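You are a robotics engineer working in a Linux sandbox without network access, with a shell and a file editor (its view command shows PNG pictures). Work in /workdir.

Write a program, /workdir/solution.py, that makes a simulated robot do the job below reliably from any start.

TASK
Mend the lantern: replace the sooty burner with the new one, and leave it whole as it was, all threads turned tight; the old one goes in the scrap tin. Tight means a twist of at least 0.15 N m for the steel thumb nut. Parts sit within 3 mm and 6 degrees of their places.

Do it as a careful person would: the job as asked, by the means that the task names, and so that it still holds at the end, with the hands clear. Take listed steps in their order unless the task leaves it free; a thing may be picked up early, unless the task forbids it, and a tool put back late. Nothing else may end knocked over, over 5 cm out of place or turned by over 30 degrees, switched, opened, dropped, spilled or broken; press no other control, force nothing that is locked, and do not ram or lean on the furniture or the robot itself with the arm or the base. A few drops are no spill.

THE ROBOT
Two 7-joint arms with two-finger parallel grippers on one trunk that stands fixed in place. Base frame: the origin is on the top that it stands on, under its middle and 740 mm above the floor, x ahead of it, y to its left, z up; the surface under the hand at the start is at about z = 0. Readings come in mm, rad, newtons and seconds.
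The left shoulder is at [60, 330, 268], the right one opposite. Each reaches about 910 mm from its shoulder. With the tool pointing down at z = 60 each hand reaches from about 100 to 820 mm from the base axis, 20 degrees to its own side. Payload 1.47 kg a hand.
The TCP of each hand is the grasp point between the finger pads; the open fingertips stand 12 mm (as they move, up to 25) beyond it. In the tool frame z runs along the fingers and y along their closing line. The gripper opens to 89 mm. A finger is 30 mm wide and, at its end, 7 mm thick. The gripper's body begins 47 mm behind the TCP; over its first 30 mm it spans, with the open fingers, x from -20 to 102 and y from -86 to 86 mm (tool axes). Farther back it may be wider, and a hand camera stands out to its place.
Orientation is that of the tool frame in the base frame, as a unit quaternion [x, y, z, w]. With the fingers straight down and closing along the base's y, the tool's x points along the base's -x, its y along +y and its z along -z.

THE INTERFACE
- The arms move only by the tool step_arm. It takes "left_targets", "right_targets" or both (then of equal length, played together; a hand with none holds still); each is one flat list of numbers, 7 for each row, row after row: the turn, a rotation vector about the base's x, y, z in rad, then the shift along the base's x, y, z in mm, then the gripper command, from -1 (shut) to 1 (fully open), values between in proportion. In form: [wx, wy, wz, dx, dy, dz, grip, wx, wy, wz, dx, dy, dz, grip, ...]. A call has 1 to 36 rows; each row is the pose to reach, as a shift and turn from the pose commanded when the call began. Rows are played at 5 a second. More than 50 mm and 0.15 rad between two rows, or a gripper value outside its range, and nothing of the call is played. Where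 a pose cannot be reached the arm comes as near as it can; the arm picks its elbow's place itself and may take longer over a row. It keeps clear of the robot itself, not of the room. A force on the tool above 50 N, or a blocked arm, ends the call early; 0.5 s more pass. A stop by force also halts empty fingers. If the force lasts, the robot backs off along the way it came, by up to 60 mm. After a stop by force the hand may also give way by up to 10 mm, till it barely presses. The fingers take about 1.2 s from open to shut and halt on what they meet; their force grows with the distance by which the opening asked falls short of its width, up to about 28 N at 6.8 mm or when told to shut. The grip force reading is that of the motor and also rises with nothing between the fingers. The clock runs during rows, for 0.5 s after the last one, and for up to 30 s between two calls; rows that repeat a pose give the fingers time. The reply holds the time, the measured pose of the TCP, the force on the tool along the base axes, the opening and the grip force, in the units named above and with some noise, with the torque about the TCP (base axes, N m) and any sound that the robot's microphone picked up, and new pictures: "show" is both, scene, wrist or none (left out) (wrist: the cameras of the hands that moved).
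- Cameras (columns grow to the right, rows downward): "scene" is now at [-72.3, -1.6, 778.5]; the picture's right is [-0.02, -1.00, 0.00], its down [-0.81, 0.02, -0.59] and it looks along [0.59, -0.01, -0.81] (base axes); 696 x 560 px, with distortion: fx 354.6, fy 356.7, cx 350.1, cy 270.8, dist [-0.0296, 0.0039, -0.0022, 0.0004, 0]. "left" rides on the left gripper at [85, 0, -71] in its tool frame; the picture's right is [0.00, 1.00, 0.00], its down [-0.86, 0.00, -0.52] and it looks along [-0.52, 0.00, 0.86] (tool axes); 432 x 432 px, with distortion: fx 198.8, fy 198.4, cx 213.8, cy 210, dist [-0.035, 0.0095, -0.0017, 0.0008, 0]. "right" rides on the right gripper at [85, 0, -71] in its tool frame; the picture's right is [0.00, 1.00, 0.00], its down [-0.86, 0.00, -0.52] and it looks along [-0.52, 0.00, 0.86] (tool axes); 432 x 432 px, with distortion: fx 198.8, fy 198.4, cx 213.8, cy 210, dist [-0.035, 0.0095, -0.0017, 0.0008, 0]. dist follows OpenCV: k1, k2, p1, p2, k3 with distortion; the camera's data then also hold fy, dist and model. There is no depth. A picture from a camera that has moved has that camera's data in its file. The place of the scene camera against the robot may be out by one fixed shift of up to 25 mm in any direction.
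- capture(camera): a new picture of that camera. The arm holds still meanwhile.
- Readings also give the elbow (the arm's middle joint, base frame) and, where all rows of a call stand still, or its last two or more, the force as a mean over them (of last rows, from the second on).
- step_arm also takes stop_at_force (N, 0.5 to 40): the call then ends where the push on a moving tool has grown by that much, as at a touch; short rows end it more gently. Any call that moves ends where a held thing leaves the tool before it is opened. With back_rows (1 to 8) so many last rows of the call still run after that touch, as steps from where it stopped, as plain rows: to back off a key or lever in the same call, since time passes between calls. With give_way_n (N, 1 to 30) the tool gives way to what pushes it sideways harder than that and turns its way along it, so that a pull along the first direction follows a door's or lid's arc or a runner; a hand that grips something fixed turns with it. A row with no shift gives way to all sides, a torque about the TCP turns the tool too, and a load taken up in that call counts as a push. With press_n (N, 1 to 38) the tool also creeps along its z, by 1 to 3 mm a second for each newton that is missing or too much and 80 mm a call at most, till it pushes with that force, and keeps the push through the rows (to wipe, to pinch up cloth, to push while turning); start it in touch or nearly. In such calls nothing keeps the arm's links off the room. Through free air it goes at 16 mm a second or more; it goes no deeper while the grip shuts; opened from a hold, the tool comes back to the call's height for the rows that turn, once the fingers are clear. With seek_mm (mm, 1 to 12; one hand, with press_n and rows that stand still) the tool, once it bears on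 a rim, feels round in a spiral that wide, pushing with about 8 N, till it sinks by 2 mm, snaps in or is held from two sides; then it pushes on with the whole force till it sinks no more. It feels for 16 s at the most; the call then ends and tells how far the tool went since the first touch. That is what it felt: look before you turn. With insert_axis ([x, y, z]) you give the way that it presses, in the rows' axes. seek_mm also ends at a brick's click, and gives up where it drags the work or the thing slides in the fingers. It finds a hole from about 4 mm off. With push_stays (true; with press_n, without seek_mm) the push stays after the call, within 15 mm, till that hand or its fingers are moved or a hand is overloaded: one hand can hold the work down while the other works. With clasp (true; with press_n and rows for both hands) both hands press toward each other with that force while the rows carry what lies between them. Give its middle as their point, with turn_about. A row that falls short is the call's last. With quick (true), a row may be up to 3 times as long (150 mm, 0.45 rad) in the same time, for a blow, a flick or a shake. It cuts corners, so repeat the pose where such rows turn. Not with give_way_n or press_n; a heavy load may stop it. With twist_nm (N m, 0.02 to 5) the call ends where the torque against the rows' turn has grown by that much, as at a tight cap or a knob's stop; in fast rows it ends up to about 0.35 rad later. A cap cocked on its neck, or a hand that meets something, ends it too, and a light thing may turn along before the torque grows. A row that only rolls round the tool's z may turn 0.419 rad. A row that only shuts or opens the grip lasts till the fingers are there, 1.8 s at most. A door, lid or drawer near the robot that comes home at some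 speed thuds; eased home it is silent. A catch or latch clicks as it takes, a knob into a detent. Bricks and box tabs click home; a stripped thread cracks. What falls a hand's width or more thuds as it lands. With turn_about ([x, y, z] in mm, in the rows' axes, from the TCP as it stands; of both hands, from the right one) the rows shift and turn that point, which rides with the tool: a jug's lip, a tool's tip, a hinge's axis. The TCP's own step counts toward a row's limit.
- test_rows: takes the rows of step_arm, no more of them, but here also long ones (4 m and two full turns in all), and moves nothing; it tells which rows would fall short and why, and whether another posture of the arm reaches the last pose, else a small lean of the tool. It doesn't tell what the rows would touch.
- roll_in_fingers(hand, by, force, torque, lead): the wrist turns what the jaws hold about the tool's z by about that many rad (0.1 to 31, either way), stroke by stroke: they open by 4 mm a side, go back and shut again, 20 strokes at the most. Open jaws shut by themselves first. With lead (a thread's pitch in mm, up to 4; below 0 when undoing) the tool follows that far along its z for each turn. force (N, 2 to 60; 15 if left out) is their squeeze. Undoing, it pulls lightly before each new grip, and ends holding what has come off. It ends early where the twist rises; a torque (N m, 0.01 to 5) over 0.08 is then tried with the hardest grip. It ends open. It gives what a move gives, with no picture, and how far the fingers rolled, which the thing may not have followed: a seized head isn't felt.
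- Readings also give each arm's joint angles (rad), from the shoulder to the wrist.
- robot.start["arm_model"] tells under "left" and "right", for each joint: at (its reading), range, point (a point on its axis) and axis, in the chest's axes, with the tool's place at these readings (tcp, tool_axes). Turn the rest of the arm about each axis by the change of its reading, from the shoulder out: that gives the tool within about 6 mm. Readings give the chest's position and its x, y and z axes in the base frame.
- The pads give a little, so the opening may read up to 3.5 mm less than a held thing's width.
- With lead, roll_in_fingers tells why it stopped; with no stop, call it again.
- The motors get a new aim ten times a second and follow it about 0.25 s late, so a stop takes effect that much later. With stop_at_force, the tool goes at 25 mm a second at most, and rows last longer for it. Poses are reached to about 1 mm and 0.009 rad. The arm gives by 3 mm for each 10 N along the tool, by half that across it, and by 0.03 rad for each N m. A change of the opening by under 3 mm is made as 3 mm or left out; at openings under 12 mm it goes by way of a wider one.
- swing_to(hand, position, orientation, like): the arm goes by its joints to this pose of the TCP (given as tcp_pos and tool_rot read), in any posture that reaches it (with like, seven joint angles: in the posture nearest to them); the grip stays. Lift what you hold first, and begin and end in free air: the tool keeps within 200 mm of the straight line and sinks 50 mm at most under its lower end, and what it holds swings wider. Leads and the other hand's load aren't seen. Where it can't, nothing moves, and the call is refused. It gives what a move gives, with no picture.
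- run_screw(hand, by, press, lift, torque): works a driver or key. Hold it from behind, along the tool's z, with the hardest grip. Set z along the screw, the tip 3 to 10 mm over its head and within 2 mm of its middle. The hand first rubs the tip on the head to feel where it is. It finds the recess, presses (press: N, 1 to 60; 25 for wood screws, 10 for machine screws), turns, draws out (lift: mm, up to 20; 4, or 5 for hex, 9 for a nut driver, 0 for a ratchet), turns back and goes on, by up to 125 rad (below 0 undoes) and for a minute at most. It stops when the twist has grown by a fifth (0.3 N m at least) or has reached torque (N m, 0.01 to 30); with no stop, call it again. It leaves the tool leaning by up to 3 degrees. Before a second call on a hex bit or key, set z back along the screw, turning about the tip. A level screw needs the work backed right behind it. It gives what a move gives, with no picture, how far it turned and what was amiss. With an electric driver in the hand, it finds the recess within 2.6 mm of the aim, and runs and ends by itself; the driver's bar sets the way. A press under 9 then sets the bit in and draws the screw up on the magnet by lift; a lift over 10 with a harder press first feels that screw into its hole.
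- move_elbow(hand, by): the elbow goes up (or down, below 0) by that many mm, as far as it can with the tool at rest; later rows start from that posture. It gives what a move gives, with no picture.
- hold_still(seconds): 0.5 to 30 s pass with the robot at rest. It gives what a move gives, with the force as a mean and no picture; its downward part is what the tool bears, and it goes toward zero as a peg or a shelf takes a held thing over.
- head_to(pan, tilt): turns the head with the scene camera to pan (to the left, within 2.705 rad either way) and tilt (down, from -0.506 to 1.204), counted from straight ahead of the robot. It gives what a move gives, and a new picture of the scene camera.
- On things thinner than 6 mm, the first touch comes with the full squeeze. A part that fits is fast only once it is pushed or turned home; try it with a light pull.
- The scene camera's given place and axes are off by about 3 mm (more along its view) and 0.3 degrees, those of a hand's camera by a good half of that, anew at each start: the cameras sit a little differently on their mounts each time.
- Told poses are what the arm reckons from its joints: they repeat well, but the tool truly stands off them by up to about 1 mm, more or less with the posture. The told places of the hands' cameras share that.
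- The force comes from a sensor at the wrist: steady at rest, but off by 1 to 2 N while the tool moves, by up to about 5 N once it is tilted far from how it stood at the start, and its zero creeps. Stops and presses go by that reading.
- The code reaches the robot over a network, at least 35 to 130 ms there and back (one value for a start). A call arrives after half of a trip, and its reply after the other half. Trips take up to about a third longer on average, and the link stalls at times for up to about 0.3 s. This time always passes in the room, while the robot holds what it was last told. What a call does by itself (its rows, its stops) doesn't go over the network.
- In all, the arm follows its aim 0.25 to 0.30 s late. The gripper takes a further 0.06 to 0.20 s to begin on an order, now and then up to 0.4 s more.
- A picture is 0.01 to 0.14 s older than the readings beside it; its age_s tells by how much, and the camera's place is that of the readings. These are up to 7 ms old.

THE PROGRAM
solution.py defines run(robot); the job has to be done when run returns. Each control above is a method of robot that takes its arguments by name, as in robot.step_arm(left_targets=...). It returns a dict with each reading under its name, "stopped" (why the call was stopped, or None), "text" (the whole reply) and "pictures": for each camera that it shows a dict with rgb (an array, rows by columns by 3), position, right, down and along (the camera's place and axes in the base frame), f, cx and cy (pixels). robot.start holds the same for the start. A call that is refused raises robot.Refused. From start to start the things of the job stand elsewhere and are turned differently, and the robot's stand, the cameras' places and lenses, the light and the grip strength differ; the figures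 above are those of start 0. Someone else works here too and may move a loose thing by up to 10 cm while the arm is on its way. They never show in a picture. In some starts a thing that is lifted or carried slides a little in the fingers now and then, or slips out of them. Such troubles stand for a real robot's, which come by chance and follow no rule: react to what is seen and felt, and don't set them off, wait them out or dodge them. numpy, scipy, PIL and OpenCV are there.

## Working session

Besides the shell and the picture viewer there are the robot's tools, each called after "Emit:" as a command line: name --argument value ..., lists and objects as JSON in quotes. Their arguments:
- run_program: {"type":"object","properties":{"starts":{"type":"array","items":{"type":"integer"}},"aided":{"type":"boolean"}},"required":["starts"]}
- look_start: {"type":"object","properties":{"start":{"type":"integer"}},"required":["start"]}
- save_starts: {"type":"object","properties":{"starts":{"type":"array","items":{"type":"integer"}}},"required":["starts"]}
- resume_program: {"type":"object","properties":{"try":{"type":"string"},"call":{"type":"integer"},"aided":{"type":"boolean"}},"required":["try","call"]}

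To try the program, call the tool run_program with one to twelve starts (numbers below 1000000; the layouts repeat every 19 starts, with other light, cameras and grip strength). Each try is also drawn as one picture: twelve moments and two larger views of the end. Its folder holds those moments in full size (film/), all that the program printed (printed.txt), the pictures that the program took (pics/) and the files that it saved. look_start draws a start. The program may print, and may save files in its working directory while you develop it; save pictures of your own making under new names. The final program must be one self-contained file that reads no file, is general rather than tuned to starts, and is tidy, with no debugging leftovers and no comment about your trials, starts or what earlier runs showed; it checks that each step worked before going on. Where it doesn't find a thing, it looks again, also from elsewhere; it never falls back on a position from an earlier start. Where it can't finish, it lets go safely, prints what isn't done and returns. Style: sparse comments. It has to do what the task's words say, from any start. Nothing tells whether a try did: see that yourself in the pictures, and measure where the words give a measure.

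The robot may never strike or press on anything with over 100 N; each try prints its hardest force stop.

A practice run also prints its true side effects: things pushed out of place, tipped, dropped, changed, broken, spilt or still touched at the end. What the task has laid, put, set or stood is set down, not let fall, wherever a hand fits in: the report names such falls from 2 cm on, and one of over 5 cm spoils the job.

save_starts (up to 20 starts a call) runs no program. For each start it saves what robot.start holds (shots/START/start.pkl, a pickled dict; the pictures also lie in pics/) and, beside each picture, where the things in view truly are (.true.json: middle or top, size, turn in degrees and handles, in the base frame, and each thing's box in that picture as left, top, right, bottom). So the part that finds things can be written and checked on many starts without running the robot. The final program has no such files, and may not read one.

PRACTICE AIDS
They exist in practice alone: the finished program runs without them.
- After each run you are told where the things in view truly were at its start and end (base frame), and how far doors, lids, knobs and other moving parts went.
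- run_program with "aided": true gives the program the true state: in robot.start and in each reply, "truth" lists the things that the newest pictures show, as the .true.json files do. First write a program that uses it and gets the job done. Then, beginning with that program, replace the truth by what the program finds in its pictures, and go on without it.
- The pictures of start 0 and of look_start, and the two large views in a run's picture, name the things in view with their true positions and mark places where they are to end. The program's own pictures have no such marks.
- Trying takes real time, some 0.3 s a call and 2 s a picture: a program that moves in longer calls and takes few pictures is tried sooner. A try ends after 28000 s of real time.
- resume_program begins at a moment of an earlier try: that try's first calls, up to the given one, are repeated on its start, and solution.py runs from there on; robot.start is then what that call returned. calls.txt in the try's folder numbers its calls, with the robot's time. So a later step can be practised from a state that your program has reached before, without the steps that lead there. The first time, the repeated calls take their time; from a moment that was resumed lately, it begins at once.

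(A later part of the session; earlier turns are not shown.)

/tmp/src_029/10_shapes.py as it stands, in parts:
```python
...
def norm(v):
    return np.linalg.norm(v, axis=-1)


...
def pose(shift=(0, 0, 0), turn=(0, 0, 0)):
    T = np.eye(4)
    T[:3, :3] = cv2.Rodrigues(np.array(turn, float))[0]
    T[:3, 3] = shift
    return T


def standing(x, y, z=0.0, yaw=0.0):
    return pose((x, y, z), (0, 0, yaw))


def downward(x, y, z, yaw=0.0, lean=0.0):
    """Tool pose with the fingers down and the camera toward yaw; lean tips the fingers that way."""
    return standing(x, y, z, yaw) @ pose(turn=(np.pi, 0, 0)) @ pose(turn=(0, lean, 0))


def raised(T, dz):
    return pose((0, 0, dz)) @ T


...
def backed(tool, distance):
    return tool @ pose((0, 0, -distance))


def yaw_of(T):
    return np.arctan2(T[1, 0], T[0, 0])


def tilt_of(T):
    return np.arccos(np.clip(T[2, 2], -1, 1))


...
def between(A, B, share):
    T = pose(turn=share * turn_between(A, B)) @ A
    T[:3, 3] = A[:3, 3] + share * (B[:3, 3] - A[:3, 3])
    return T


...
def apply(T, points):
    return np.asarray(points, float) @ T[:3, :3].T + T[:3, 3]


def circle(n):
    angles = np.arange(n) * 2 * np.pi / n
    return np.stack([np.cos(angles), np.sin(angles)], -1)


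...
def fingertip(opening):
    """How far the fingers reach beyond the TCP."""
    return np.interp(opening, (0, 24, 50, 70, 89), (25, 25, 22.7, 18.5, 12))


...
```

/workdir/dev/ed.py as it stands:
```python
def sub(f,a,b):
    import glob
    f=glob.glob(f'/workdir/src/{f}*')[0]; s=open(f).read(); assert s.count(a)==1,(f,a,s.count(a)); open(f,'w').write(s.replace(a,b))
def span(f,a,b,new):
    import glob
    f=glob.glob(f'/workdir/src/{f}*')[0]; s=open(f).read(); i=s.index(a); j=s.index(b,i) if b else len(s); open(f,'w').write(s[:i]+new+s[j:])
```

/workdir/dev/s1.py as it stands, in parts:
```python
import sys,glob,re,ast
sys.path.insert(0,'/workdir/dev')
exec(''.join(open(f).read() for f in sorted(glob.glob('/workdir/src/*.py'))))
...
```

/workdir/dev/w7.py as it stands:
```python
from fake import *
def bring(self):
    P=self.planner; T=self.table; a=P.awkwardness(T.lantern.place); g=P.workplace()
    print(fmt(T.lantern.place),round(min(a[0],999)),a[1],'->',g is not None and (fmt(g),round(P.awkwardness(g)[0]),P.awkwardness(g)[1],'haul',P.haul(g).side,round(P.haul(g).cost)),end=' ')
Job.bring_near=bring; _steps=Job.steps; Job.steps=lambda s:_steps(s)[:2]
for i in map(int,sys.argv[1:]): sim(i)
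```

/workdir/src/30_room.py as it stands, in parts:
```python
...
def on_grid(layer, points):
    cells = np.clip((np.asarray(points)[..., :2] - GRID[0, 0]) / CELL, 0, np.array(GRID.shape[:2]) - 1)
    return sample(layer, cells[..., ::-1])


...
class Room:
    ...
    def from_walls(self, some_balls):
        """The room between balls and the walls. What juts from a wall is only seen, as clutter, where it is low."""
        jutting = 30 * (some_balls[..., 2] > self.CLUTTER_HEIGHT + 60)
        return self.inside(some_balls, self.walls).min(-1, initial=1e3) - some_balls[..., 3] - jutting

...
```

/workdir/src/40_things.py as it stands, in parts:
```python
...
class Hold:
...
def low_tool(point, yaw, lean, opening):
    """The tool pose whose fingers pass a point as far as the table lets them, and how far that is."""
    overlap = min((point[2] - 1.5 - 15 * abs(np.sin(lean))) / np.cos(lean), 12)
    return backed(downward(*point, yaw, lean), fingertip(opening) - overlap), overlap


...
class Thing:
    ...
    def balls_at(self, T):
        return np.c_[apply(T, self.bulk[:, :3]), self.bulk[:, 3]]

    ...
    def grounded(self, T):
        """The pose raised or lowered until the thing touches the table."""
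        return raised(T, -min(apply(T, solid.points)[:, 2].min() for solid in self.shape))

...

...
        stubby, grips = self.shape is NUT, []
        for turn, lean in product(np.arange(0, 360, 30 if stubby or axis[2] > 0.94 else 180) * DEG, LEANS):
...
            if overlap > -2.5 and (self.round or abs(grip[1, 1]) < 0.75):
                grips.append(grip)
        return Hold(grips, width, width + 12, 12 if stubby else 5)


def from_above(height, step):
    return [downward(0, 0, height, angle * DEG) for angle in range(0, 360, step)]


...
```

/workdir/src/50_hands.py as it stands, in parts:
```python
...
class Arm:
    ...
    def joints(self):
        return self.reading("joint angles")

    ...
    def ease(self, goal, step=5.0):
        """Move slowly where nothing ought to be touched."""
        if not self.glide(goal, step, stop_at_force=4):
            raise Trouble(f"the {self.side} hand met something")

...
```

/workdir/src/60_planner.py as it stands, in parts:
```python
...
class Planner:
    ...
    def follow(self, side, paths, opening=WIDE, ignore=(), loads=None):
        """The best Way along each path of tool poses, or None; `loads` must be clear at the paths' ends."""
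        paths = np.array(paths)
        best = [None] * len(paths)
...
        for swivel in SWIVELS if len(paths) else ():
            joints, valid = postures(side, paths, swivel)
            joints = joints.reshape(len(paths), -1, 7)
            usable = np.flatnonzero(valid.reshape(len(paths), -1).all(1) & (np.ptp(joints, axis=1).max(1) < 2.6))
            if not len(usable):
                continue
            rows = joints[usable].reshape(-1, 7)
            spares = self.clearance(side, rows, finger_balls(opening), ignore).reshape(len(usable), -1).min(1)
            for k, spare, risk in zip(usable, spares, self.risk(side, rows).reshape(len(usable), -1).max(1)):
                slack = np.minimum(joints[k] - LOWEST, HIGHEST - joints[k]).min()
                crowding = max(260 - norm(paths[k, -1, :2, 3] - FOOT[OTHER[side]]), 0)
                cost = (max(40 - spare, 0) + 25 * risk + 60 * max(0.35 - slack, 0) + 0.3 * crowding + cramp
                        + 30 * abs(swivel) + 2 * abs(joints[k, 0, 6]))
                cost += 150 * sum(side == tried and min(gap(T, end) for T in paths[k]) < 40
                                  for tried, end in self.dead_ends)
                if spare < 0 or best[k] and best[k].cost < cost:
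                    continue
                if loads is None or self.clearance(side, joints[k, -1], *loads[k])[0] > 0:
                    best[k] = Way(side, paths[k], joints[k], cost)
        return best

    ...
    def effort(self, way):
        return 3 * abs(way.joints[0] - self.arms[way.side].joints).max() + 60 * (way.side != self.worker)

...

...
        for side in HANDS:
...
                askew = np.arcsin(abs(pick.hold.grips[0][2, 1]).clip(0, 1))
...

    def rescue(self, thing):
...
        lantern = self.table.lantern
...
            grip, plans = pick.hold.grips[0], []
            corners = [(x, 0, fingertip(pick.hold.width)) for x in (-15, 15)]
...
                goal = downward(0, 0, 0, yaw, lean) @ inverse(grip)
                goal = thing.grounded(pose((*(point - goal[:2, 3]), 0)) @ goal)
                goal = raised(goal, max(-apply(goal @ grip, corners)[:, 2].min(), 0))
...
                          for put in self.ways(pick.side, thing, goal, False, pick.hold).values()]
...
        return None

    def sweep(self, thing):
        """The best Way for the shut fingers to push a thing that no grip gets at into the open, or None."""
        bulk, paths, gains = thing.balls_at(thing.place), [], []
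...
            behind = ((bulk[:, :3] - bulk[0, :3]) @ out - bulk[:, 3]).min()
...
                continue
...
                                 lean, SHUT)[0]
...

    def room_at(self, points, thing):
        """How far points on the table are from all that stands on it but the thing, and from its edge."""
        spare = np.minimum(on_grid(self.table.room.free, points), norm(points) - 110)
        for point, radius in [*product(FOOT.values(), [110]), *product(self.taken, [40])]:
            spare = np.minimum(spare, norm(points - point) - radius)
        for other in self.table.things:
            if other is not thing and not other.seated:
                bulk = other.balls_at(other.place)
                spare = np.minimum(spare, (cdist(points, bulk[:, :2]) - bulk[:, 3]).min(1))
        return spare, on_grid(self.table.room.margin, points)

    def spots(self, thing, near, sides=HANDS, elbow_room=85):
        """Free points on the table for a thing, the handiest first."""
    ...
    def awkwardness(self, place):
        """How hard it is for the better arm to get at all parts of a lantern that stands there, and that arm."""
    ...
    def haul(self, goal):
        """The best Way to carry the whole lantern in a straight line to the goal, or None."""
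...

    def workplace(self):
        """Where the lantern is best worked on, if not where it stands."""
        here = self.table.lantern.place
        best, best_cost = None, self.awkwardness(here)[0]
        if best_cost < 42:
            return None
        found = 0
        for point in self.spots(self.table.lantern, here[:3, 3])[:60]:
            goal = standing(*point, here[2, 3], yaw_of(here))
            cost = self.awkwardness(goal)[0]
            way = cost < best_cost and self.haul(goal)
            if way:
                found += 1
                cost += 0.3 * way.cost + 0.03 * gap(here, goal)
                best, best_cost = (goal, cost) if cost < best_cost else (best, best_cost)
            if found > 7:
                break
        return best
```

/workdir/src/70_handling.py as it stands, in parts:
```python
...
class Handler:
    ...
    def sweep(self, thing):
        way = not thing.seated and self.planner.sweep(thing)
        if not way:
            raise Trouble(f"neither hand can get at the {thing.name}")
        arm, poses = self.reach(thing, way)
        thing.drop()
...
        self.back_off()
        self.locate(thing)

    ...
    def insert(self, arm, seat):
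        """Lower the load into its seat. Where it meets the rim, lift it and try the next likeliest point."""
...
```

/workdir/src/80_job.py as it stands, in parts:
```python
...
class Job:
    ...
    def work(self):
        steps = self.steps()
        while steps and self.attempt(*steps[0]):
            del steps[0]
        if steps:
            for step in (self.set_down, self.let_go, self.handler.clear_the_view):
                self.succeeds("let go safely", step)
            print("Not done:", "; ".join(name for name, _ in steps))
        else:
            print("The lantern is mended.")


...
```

```bash
cd /workdir/dev; cat > /tmp/e4.py <<'E'
import sys; sys.path.insert(0,'/workdir/dev')
from ed import *
sub('60','''        best = [None] * len(paths)
''','''        best = [None] * len(paths)
        cramp = max(200 - self.table.room.from_walls(np.array([*FOOT[side], 0, 0])), 0)
''')
sub('60','+ 60 * max(0.35 - slack, 0) + 0.3 * crowding\n','+ 60 * max(0.35 - slack, 0) + 0.3 * crowding + cramp\n')
span('40','    def waist_hold(self):','def from_above','''    def waist_hold(self, place):
        """Level pinches across the waist as the thing lies there. A nut is stubby enough for any side."""
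        (height, width), axis = self.waist, place[:3, 2]
        stubby, grips = self.shape is NUT, []
        for turn, lean in product(np.arange(0, 360, 30 if stubby or axis[2] > 0.94 else 180) * DEG, LEANS):
            tool, overlap = low_tool(apply(place, height * UP), np.arctan2(axis[1], axis[0]) + turn, lean, width)
            grip = inverse(place) @ tool
            if overlap > -2.5 and (self.round or abs(grip[1, 1]) < 0.75):
                grips.append(grip)
        return Hold(grips, width, width + 12, 12 if stubby else 5)


''')
span('60','    def rescue(self, thing):','    def room_at(','''    def turnings(self, thing, place):
        """Triples of a pick by the waist, a lean for putting down, and the tilt that this takes away; the best first."""
        tilt, options = tilt_of(place), []
        for side in HANDS:
            for pick, lean in product(self.ways(side, thing, place, False, thing.waist_hold(place)).values(), LEANS):
                gain = tilt - tilt_of(downward(0, 0, 0, 0, lean) @ inverse(pick.hold.grips[0]))
                askew = np.arcsin(abs(pick.hold.grips[0][2, 1]).clip(0, 1))
                if abs(gain) < DEG or askew < 0.2 and gain > (75 if thing.round else 85) * DEG:
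                    strain = abs(lean) / 2 + np.sin(2 * askew) / 2 - tilt_of(pick.poses[1]) - 3 * gain
                    options.append((strain / DEG + 0.5 * (pick.cost + self.effort(pick)), (pick, lean, gain)))
        return [option for _, option in sorted(options, key=lambda option: option[0])]

    def rescue(self, thing):
        """The best (pick, put, goal) that turns a thing toward upright, or else brings it to where that can be done."""
        lantern = self.table.lantern
        for pick, lean, gain in self.turnings(thing, thing.place):
            grip, plans = pick.hold.grips[0], []
            corners = [(x, 0, fingertip(pick.hold.width)) for x in (-15, 15)]
            points = self.spots(thing, (thing.place + lantern.place)[:3, 3] / 2, [pick.side], 150)
            for point, yaw in product(points[norm(points - thing.place[:2, 3]) > 50][:28:4], np.arange(8) * np.pi / 4):
                goal = downward(0, 0, 0, yaw, lean) @ inverse(grip)
                goal = thing.grounded(pose((*(point - goal[:2, 3]), 0)) @ goal)
                goal = raised(goal, max(-apply(goal @ grip, corners)[:, 2].min(), 0))
                plans += [(put.cost + 4 * abs(put.joints[-1] - pick.joints[-1]).sum(), put, goal)
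                          for put in self.ways(pick.side, thing, goal, False, pick.hold).values()]
            for _, put, goal in sorted(plans, key=lambda plan: plan[0]):
                if gain > DEG or not thing.toppled or any(later > DEG for *_, later in self.turnings(thing, goal)[:1]):
                    return pick, put, goal
        return None

    def sweep(self, thing):
        """The best Way for the shut fingers to push a thing that no grip gets at into the open, or None."""
        bulk, paths, gains = thing.balls_at(thing.place), [], []
        for out, length in product(np.c_[circle(24), np.zeros(24)], (50, 100, 150)):
            room = np.minimum(*self.room_at(bulk[0, :2] + np.linspace(0, length, 12)[:, None] * out[:2], thing))
            behind = ((bulk[:, :3] - bulk[0, :3]) @ out - bulk[:, 3]).min()
            if room.min() < min(room[0] - 3, thing.radius + 8):
                continue
            for (turn, half), lean in product(((90, 8), (-90, 8), (0, 15), (180, 15)), (-0.5, 0, 0.5)):
                start = low_tool(bulk[0, :3] + (behind - half - 3) * out, np.arctan2(out[1], out[0]) + turn * DEG,
                                 lean, SHUT)[0]
                end = pose((length + 6) * out) @ start
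                if start[:3, 2] @ out > -0.1:
                    paths.append([backed(start, 48), start, between(start, end, 0.5), end, backed(end, 48)])
                    gains.append(room[-1] - 0.3 * length - 2 * half)
        ways = [(0.3 * (way.cost + self.effort(way)) - gain, replace(way, hold=Hold([], SHUT, SHUT)))
                for side in HANDS for gain, way in zip(gains, self.follow(side, paths, SHUT, [thing])) if way]
        return min(ways, key=lambda option: option[0])[1] if ways else None

''')
sub('70','''        thing.place = poses[2] @ inverse(poses[1]) @ thing.place
        arm.ease(poses[2])
''','''        thing.place = poses[3] @ inverse(poses[1]) @ thing.place
        arm.ease(poses[3])
''')
E
python /tmp/e4.py; (timeout 570 python u5.py n 1 > /tmp/f1.txt 2>&1 &) ; timeout 570 python u5.py b 1 > /tmp/f2.txt 2>&1; sleep 5; cat /tmp/f1.txt; echo; cat /tmp/f2.txt
```

```text
191 90 [400. 101.] d 78 edge 424 free 116 r30>30:t90 l30>60:t0 3
191 90 [408.  31.] d 91 edge 369 free 62 NONE 1
191 90 [371.   4.] d 81 edge 375 free 65 NONE 2
191 90 [403.   2.] d 103 edge 352 free 42 NONE 1
192 90 [666. 120.] d 78 edge 305 free 301 l30>60:t0 1
192 90 [586. 181.] d 129 edge 244 free 347 l30>60:t0 1
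192 90 [768. 154.] d 177 edge 271 free 355 l20>20:t90 l30>60:t0 2
192 90 [456. -67.] d 206 edge 413 free 149 l0>0:t90 l20>60:t10 3
194 90 [238. 154.] d 78 edge 437 free 172 l20>0:t90 l20>60:t10 3
194 90 [136.  19.] d 104 edge 366 free 284 l20>0:t90 l30>60:t0 2
194 90 [-57. 100.] d 227 edge 173 free 462 l0>0:t90 l30>60:t0 3
194 90 [361.  55.] d 199 edge 314 free 59 r20>60:t10 1
195 180 [306.  93.] d 78 edge 426 free 146 sw r20>60:t100 r20>60:t20 4
195 90 [308.   9.] d 136 edge 428 free 208 r30>60:t0 1
195 90 [354.   7.] d 167 edge 431 free 188 r30>60:t0 1
195 180 [262. 237.] d 116 edge 382 free 153 r20>60:t100 l20>60:t20 2
196 90 [279.  71.] d 78 edge 456 free 185 r30>0:t90 r30>60:t0 3
196 180 [151. 236.] d 155 edge 336 free 210 r20>60:t100 r20>60:t20 2
196 180 [327.  34.] d 135 edge 408 free 210 r20>60:t100 r40>60:t0 2
196 90 [99. 65.] d 108 edge 284 free 316 r20>20:t90 r30>60:t0 3
197 180 [ 545. -113.] d 78 edge 367 free 146 r20>60:t100 l0>0:t100 r20>60:t20 3
197 90 [816. -15.] d 229 edge 284 free 158 l30>0:t90 l30>60:t0 2
197 90 [569.  85.] d 134 edge 340 free 269 r0>0:t90 r30>60:t0 3
197 180 [ 714. -111.] d 138 edge 369 free 49 NONE 1

191 139 [417. 107.] d 95 edge 418 free 112 sw sw r0>0:t139 r30>60:t49 4
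191 139 [418.  25.] d 102 edge 357 free 50 NONE 0
191 139 [380.  -9.] d 97 edge 360 free 50 NONE 1
191 139 [407.  -3.] d 109 edge 346 free 36 NONE 0
192 139 [677. 133.] d 95 edge 292 free 316 sw l40>60:t39 1
192 139 [589. 175.] d 123 edge 250 free 341 l0>0:t139 l40>60:t39 1
192 139 [745. 138.] d 149 edge 287 free 335 l0>0:t139 r30>60:t49 1
192 139 [489. -43.] d 165 edge 437 free 147 l0>0:t139 l40>60:t39 1
194 139 [254. 163.] d 95 edge 421 free 156 sw r30>60:t49 2
194 139 [133.  14.] d 109 edge 363 free 288 NONE 1
194 139 [366. 172.] d 203 edge 309 free 44 l60>40:t39 1
194 139 [322. 187.] d 167 edge 353 free 91 r30>60:t49 1
195 139 [185.  44.] d 95 edge 305 free 273 sw NONE 1
195 139 [116.  70.] d 131 edge 236 free 324 r30>60:t49 1
195 139 [338.  24.] d 144 edge 447 free 178 r40>60:t39 1
195 139 [262. 237.] d 116 edge 382 free 153 r20>20:t139 r40>60:t39 1
196 139 [296.  66.] d 95 edge 439 free 183 sw r30>60:t49 2
196 139 [158. 219.] d 137 edge 342 free 208 r0>0:t139 r50>40:t49 1
196 139 [319.  37.] d 126 edge 416 free 208 r40>60:t39 1
196 139 [426. 201.] d 248 edge 309 free 34 sw r40>60:t39 2
197 139 [685. -51.] d 95 edge 415 free 110 NONE 1
197 139 [692. -32.] d 103 edge 408 free 128 NONE 1
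197 139 [730. -61.] d 140 edge 370 free 102 sw r20>20:t139 r40>60:t39 2
197 139 [ 704. -107.] d 128 edge 373 free 53 NONE 1
198 139 [277. 702.] d 95 edge 273 free 153 l40>60:t39 1
198 139 [253. 502.] d 114 edge 422 free 158 l0>0:t139 l40>60:t39 1
198 139 [213. 709.] d 97 edge 266 free 218 sw NONE 1
198 139 [201. 484.] d 136 edge 431 free 213 sw l30>60:t49 1
199 139 [262. 485.] d 95 edge 385 free 213 l0>0:t139 l40>60:t39 1
199 139 [245. 479.] d 105 edge 392 free 229 l0>0:t139 r40>60:t39 1
199 139 [304. 729.] d 153 edge 141 free 236 l30>60:t49 0
199 139 [249. 688.] d 112 edge 182 free 255 l0>0:t139 l40>60:t39 1
200 139 [411.  -4.] d 95 edge 292 free 164 NONE 0
200 139 [253. 130.] d 117 edge 417 free 303 r40>60:t39 1
200 139 [289. -23.] d 117 edge 363 free 283 l40>60:t39 1
200 139 [246. 145.] d 131 edge 401 free 313 r40>60:t39 1
202 139 [358. 138.] d 95 edge 380 free 72 NONE 1
202 139 [214. 176.] d 129 edge 402 free 178 r0>0:t139 r30>60:t49 1
202 139 [ 456. -121.] d 254 edge 126 free 221 l40>60:t39 1
202 139 [ 105. -241.] d 363 edge 284 free 499 sw r40>40:t139 r30>60:t49 3
203 139 [290.  89.] d 95 edge 423 free 250 sw l40>60:t39 2
203 139 [286.  83.] d 100 edge 420 free 256 l40>60:t39 0
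203 139 [239.  39.] d 163 edge 373 free 320 l40>60:t39 1
203 139 [158. 198.] d 234 edge 289 free 279 l40>60:t39 0
```

```bash
cd /workdir/dev; cat q1.py; python falls.py 2>&1 | cut -c1-170 | head -90; grep -B6 -A0 "slipped" ../runs/029_start23[06]/log.txt | cut -c22-250
```

```text
def _truth_of(thing,near):
    c=[t for t in _S['truth'] or [] if thing.name.replace('first ','').replace('second ','') in t['name']]
    for o in _S['job'].table.nuts:
        if thing.shape is NUT and o is not thing: c=[t for t in c if norm(np.array(t['centre'])-apply(o.place,(0,0,7.5)))>9]
    return min(c,key=lambda t:norm(np.array(t['centre'])-near)) if c else None
def _loosen(H,arm,nut,start,tag):
    widths={}
    for angle in (30*DEG,15*DEG,0): H.regrip(arm,nut,spun(start,angle)); widths[angle]=arm.width
    arm.set_opening(NUT_OPENING); un=arm.rest(); press=0; out=[]
    H.regrip(arm,nut,raised(spun(start,min(widths,key=widths.get)),0.5)); arm.glide(raised(arm.aim,-1))
    for k in range(14):
        sink=min(0.6*(int(press<4)-int(press>7)),arm.aim[2,3]-start[2,3]+3.2)
        arm.glide(raised(spun(arm.aim,1.5*DEG),-sink)); press,tw=arm.strain-un; out.append(round(float(-tw),2))
    print('LOOSEN',tag,out)
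def probe(job):
    H=job.handler; T=job.table; rng=np.random.default_rng(int(abs(job.arms['left'].tool[0,3])*1000)+int(job.eyes.robot.start['pictures']['left']['rgb'].sum()%1000))
    for s in job.steps()[:2]: job.attempt(*s)
    unscrew=H.unscrew
    def un(arm,nut):
        H.unscrew=unscrew
        end,start=H.stroke_ends(arm); s=raised(start,186)
        _loosen(H,arm,nut,s,'initial'); H.screw_on(arm,nut); _loosen(H,arm,nut,s,'mine')
        unscrew(arm,nut)
    H.unscrew=un
    for part in (*T.nuts,T.hood,T.globe,T.old,T.new):
      try:
        new=part is T.new
        goals=[T.lantern.place@part.seat] if new else job.spots(part,[job.planner.worker])
        plan=job.planner.transfer(part,part.place,part.seated,goals,new)
        if not plan and new: new=False; plan=job.planner.transfer(part,part.place,False,job.spots(part),False)
        if not job.arms[plan[0].side].calibrated and part.seated:
            H.calibrate(job.arms[plan[0].side]); plan=job.planner.transfer(part,part.place,part.seated,goals,new)
        pick,put,goal=plan; arm=job.arms[pick.side]; at_lantern=rng.random()<0.5 and (new or part.seated)
        if at_lantern and not new:
            bo=H.back_off; H.back_off=lambda:None
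            try: H.take(part,pick,put.joints)
            finally: H.back_off=bo
            poses=H.close_in[2]; u=rng.random()
            if part is T.globe and u>.5: arm.glide(poses[2],10); arm.glide(between(poses[2],poses[3],2*u-1))
            elif part is T.globe: arm.glide(between(arm.aim,poses[2],2*u),10)
            else: arm.glide(raised(arm.aim,u*(poses[3]-arm.aim)[2,3]),10)
            lean=min(max(part.place[2,3]-part.seat[2,3]-part.depth-8,0)*0.4,8)
        else:
            H.take(part,pick,put.joints); H.go(put,-1); poses=put.poses; H.close_in=arm,part.opening,poses
            arm.glide(raised(arm.aim,-rng.uniform(0,135) if at_lantern else rng.uniform(-30,20 if part is T.globe else 90)),15); lean=8 if at_lantern else 35
        up=arm.aim; kick=rng.uniform(-1,1,2)*min(lean/3,2)
        arm.glide(pose((*kick,0))@up@pose(turn=(rng.uniform(-.5,.5)*lean*DEG,rng.uniform(-1,1)*lean*DEG,0)))
        log('DROP',part.name,'lantern' if at_lantern else 'table',fmt(part.place)); frm=part.place
        arm.load=None; arm.set_opening(part.opening+6); arm.rest(); arm.glide(up); H.back_off()
        part.lost=True; part.place=standing(*frm[:2,3],0,yaw_of(frm)); n0=len(_S['shots']); t=None
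        for a,v in islice(H.views_of(frm[:2,3],290),3): t=_truth_of(part,frm[:3,3]) or t
        if t is None: H.clear_the_view(); job.eyes.head_views((0,)); t=_truth_of(part,frm[:3,3])
        print('FELL',part.name,'lantern' if at_lantern else 'table',fmt(frm),t and (t['centre'],t['tilt'],t['foot_top_z'],'dist',round(norm(t['centre'][:2]-frm[:2,3])),'tolan',round(norm(t['centre'][:2]-T.lantern.place[:2,3]))))
        if t is None: continue
        c=np.array(t['centre']); part.place=standing(*c[:2],t['foot_top_z'][0],t['yaw']*DEG)
        for a,v in islice(H.views_of(c[:2],t['foot_top_z'][1]+85),3): pass
        log('FALLSHOTS',part.name,[s['n'] for s in _S['shots'][n0:]],list(c))
        if part.shape is not NUT and norm(c[:2]-T.lantern.place[:2,3])<9 and t['tilt']<6 or part.shape is NUT and t['foot_top_z'][0]>150 and t['tilt']<6:
            part.seated=True; part.lost=False
            part.place=standing(*(T.lantern.place@part.seat)[:2,3],t['foot_top_z'][0],t['yaw']*DEG if part is T.hood else yaw_of(T.lantern.place))
            if part is not T.new: job.take_off(part)
      except Exception as e:
        print('ERR',part.name,repr(e)); log(traceback.format_exc())
        try:
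            H.back_off()
        except Exception as e: print('ERR2',repr(e))
        if any(a.load for a in job.arms.values()): return
log.txt-333 600.6 step_ l targets=1 -> [344.1, -189.8, 72.3] y49.4 F [-0.2, 0.3, -0.1] T -0.01 w 4.0  
log.txt-334 603.4 step_ l targets=11 t_force=4 -> [343.7, -190.5, 92.8] y49.4 F [-0.3, 0.0, -1.7] T -0.01 w 4.0  
log.txt-335 604.5 step_ l targets=2 -> [343.7, -190.5, 92.4] y49.4 F [-0.3, -0.1, -1.6] T -0.01 w 4.0  
log.txt-336 605.7 step_ l targets=3 -> [343.9, -190.1, 108.4] y49.4 F [-0.1, -0.1, -1.6] T -0.01 w 4.0  
log.txt-337 609.2 swing l like=[0.74, 0.29, 0.03, 1.41, -0.01, 1.44, 1.94] osition=[465.69, -56.02, 318.0] -> [463.8, -68.9, 307.2] y66.3 F [0.3, 0.5, 1.2] T -0.02 w 0.0 [0.749, 0.297, 0.035, 1.442, -0.005, 1.381, 1.941] stopped 
log.txt-   >> heard: thud
log.txt:PRINT While trying to fit the hood: the hood slipped out of the fingers

log.txt-318 580.9 step_ r targets=3 -> [222.3, 230.0, 85.0] y76.9 F [0.7, -0.3, -0.4] T -0.01 w 28.0  
log.txt-319 583.3 swing l like=[-1.1, -0.11, -0.04, 1.7, -0.0, 1.55, 0.0] osition=[245.51, 728.41, 390.21] -> [244.5, 729.1, 390.0] y64.9 F [0.1, -0.1, 0.0] T -0.01 w 37.6 [-1.138, -0.106, -0.002, 1.693, 0.005, 1.56, -0.007] 
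log.txt-320 585.0 swing l like=[-0.42, -0.11, -0.02, 1.7, -0.0, 1.55, 0.0] osition=[458.49, 515.95, 390.11] -> [458.1, 516.0, 389.4] y25.2 F [-0.5, 0.7, 0.1] T 0.0 w 37.6 [-0.414, -0.115, -0.021, 1.703, -0.002, 1.55, 0.003] 
log.txt-321 587.3 swing l like=[0.26, -0.11, 0.0, 1.7, 0.0, 1.55, 0.0] osition=[485.01, 216.12, 390.0] -> [485.3, 216.6, 389.9] y-15.2 F [-0.1, 0.1, 0.3] T -0.02 w 37.6 [0.232, -0.106, 0.024, 1.695, 0.005, 1.555, -0.009] 
log.txt-322 588.3 swing r like=[1.13, 0.53, 0.0, 1.74, 0.0, 0.87, -0.22] osition=[310.0, 195.0, 85.0] -> [309.4, 195.0, 84.9] y77.2 F [0.7, 0.2, 0.7] T 0.0 w 20.8 [1.114, 0.531, 0.016, 1.744, -0.009, 0.866, -0.215] 
log.txt-323 588.7 step_ r targets=1 -> [310.1, 194.8, 85.0] y77.1 F [0.3, -0.3, 0.5] T 0.0 w 0.0  stopped in row 1 (right hand): the held thing left the tool; the commanded pose is now the
log.txt:PRINT While trying to fit the new burner: the new burner slipped out of the fingers

log.txt-426 745.7 step_ l targets=1 -> [344.9, 755.2, 77.9] y113.3 F [-0.3, 0.2, -0.1] T -0.01 w 32.0  
log.txt-427 748.3 step_ l targets=10 t_force=4 -> [345.2, 754.2, 29.4] y113.3 F [-0.1, 0.0, 0.2] T 0.0 w 32.0  
log.txt-428 749.7 step_ l targets=1 -> [344.9, 754.6, 30.5] y113.3 F [-0.4, 0.2, 0.2] T 0.0 w 22.4  
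log.txt-429 751.3 step_ l targets=5 t_force=4 -> [344.6, 754.6, 39.0] y113.3 F [-0.5, 0.2, 0.0] T -0.03 w 22.4  
log.txt-430 752.3 step_ l targets=2 -> [344.5, 754.7, 48.1] y113.3 F [-0.2, 0.0, -0.1] T -0.01 w 22.4  
log.txt-431 753.5 step_ l targets=3 -> [344.5, 754.4, 65.7] y113.3 F [-0.7, -0.1, 0.1] T -0.01 w 0.0  stopped in row 3 (left hand): the held thing left the tool; the commanded pose is now the 
log.txt:PRINT While trying to fit the first thumb nut: the first thumb nut slipped out of the fingers
```

```bash
cd /workdir; grep -h "PRINT FELL" runs/028_*/log.txt | sed 's/PRINT FELL //; s/first \|second \|thumb //g; s/ y[-0-9.]* t[0-9.]*)/)/' | awk '{print}' | sed "s/\.[0-9]//g; s/[(),']//g" | sort | cut -c1-100
```

```text
globe lantern 544 34 96 [494 125 35] 103 [-22 91] dist 104 tolan 201
globe table 355 144 80 [364 128 50] 0 [0 100] dist 18 tolan 129
globe table 370 -211 81 [374 -193 50] 0 [0 100] dist 19 tolan 182
globe table 376 222 45 None
globe table 442 211 85 [359 245 36] 99 [-24 97] dist 90 tolan 352
globe table 527 -78 56 [516 -71 50] 0 [0 100] dist 14 tolan 214
globe table 549 -83 79 [673 -91 36] 104 [-26 98] dist 124 tolan 167
hood lantern 275 120 175 None
hood lantern 354 71 165 [354 70 178] 0 [144 212] dist 1 tolan 2
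hood lantern 586 -50 184 [591 -51 178] 0 [144 212] dist 4 tolan 1
hood lantern 605 -5 188 [585 121 34] 0 [0 68] dist 129 tolan 133
hood table 182 -189 133 [203 -184 34] 0 [0 68] dist 21 tolan 220
hood table 344 -245 157 None
hood table 447 174 123 [472 202 26] 100 [-30 83] dist 37 tolan 217
new burner lantern 230 123 98 [230 123 57] 0 [36 78] dist 1 tolan 6
new burner table 279 139 261 None
new burner table 331 12 252 [358 7 62] 64 [19 106] dist 27 tolan 26
new burner table 350 67 234 [356 76 57] 0 [36 78] dist 10 tolan 5
new burner table 439 -51 65 None
new burner table 496 -43 56 None
new burner table 511 192 87 [562 104 16] 139 [-30 62] dist 102 tolan 89
new burner table 514 -78 270 None
new burner table 549 -57 81 [581 13 16] 139 [-30 62] dist 77 tolan 141
new burner table 605 -20 248 [771 187 21] 0 [0 42] dist 265 tolan 262
new burner table 619 53 221 [609 56 161] 0 [140 182] dist 11 tolan 12
new burner table 679 157 129 [649 62 16] 139 [-30 62] dist 101 tolan 128
nut lantern 300 76 225 None
nut lantern 303 61 194 [266 23 11] 90 [-5 27] dist 53 tolan 103
nut lantern 407 84 218 [550 297 8] 180 [0 15] dist 256 tolan 298
nut lantern 544 97 185 [515 313 11] 90 [-5 27] dist 218 tolan 239
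nut lantern 549 -25 220 [573 -114 11] 90 [-5 27] dist 92 tolan 107
nut lantern 603 51 183 [612 57 167] 90 [151 183] dist 10 tolan 38
nut lantern 640 -28 206 [951 202 11] 90 [-5 27] dist 387 tolan 441
nut lantern 644 81 201 [647 83 169] 0 [162 177] dist 3 tolan 53
nut lantern 646 1 214 [571 330 11] 90 [-5 27] dist 337 tolan 342
nut lantern 656 92 213 None
nut lantern 656 95 203 [657 93 169] 0 [162 177] dist 2 tolan 52
nut lantern 691 94 188 None
nut lantern 693 101 188 [602 50 169] 0 [162 177] dist 105 tolan 50
nut table 251 -158 110 [306 -83 10] 168 [-1 20] dist 93 tolan 79
nut table 321 257 56 [327 254 8] 0 [0 15] dist 7 tolan 161
nut table 343 -132 67 [310 -148 11] 90 [-5 27] dist 37 tolan 206
nut table 392 48 111 [393 5 8] 180 [0 15] dist 43 tolan 198
nut table 395 -60 105 None
nut table 453 -150 153 [465 -303 11] 90 [-5 27] dist 153 tolan 283
nut table 479 147 100 [467 77 11] 90 [-5 27] dist 72 tolan 158
nut table 485 -134 59 [500 -172 8] 180 [0 15] dist 41 tolan 223
nut table 514 -256 156 None
sooty burner lantern 231 121 156 [318 162 16] 139 [-30 62] dist 96 tolan 91
sooty burner table 238 66 136 [240 -94 16] 149 [-21 52] dist 160 tolan 369
sooty burner table 338 257 134 [268 182 16] 139 [-30 62] dist 104 tolan 141
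sooty burner table 528 -19 59 [494 -20 21] 0 [0 42] dist 34 tolan 151
sooty burner table 556 -203 48 [596 -146 16] 139 [-30 62] dist 70 tolan 94
sooty burner table 640 24 138 None
```

```bash
cd /workdir/dev; cat > /tmp/e5.py <<'E'
import sys; sys.path.insert(0,'/workdir/dev')
from ed import *
span('60','    def workplace(self):',None,'''    def tightness(self, points):
        """A cost for too little room around the lantern to pick up a part that falls there."""
        room = self.table.room
        posts = np.min([norm(points - post) for post in (*FOOT.values(), (0, 0))], 0)
        return 0.4 * sum(np.maximum(wish - has, 0) for wish, has in (
            (290, on_grid(room.free, points)), (300, on_grid(room.margin, points)), (300, posts)))

    def workplace(self):
        """Where the lantern is best worked on, if not where it stands."""
        lantern, here = self.table.lantern, self.table.lantern.place
        best, best_cost = None, self.awkwardness(here)[0] + self.tightness(here[None, :2, 3])[0] - 25
        points = self.spots(lantern, here[:3, 3])
        floors = self.tightness(points) + 0.03 * norm(points - here[:2, 3])
        for k in np.argsort(floors)[:60]:
            if floors[k] > best_cost:
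                break
            goal = standing(*points[k], here[2, 3], yaw_of(here))
            cost = floors[k] + self.awkwardness(goal)[0]
            way = cost < best_cost and self.haul(goal)
            if way and cost + 0.3 * way.cost < best_cost:
                best, best_cost = goal, cost + 0.3 * way.cost
        return best
''')
E
python /tmp/e5.py; sed -i "s/round(min(a\[0\],999)),a\[1\],/round(min(a[0],999)),a[1],'tight',round(float(P.tightness(T.lantern.place[None,:2,3])[0])),g is not None and round(float(P.tightness(g[None,:2,3])[0])),/" w7.py
(timeout 560 python w7.py 15 0 2 12 3 4 8 11 1 5 > /tmp/f1.txt 2>&1 &) ; timeout 560 python w7.py 14 16 17 7 6 9 10 13 18 > /tmp/f2.txt 2>&1; sleep 40; cat /tmp/f1.txt /tmp/f2.txt | sed 's/<<.*> (\([0-9]\)/(\1/; s/The lantern is mended.//; s/ 0.0 y[-0-9.]* t0.0//g; s/calls.*cpu/cpu/; s/\[.*//' | paste - - 
```

```text
15 (345.0 -16.0) 1 right tight 46 False -> False 	    cpu 6 
0 (647.0 75.0) 20 left tight 7 False -> False 	    cpu 6 
2 (684.0 33.0) 999 left tight 29 0 -> ('(625.0 125.0)', 3, 'left', 'haul', 'left', 22) 	    cpu 7 
12 (291.0 74.0) 35 right tight 51 43 -> ('(275.0 20.0)', 3, 'right', 'haul', 'right', 14) 	    cpu 11 
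3 (38.0 187.0) 999 left tight 90 0 -> ('(310.0 -50.0)', 1, 'right', 'haul', 'left', 72) 	    cpu 14 
4 (170.0 116.0) 50 right tight 60 46 -> ('(380.0 -85.0)', 1, 'left', 'haul', 'right', 14) 	    cpu 7 
8 (234.0 402.0) 999 left tight 95 0 -> ('(310.0 -50.0)', 1, 'right', 'haul', 'right', 79) 	    cpu 13 
11 (194.0 -78.0) 8 right tight 42 0 -> ('(310.0 90.0)', 1, 'right', 'haul', 'right', 15) 	    cpu 11 
1 (330.0 72.0) 1 right tight 59 0 -> ('(380.0 335.0)', 2, 'left', 'haul', 'left', 16) 	    cpu 8 
5 (191.0 174.0) 61 right tight 66 0 -> ('(485.0 -155.0)', 2, 'right', 'haul', 'right', 59) 	    cpu 11 
14 (600.0 -11.0) 999 left tight 55 0 -> ('(590.0 125.0)', 1, 'left', 'haul', 'left', 14) 	    cpu 7 
16 (595.0 88.0) 1 left tight 40 False -> False 	    cpu 5 
17 (506.0 -82.0) 17 left tight 47 0 -> ('(380.0 -120.0)', 2, 'left', 'haul', 'left', 14) 	    cpu 8 
7 (620.0 -7.0) 999 left tight 49 0 -> ('(380.0 -155.0)', 3, 'left', 'haul', 'left', 61) 	    cpu 10 
6 (100.0 151.0) 999 left tight 60 0 -> ('(380.0 -190.0)', 1, 'right', 'haul', 'right', 60) 	    cpu 10 
9 (250.0 345.0) 999 left tight 97 0 -> ('(310.0 -120.0)', 1, 'left', 'haul', 'left', 66) 	    cpu 14 
10 (356.0 72.0) 2 right tight 38 False -> False 	    cpu 6 
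13 (110.0 185.0) 999 left tight 83 0 -> ('(485.0 20.0)', 2, 'left', 'haul', 'left', 71) 	    cpu 10 
18 (234.0 222.0) 90 right tight 64 4 -> ('(485.0 -260.0)', 3, 'right', 'haul', 'right', 58) 	    cpu 7 
```

```bash
cd /workdir; ls; wc -l src/*
```

```text
dev
pics
runs
shots
solution.py
src
start0
  192 src/10_shapes.py
  112 src/15_arms.py
  234 src/20_sight.py
  118 src/30_room.py
  141 src/40_things.py
  105 src/50_hands.py
  183 src/55_eyes.py
  349 src/60_planner.py
  356 src/70_handling.py
  177 src/80_job.py
 1967 total
```

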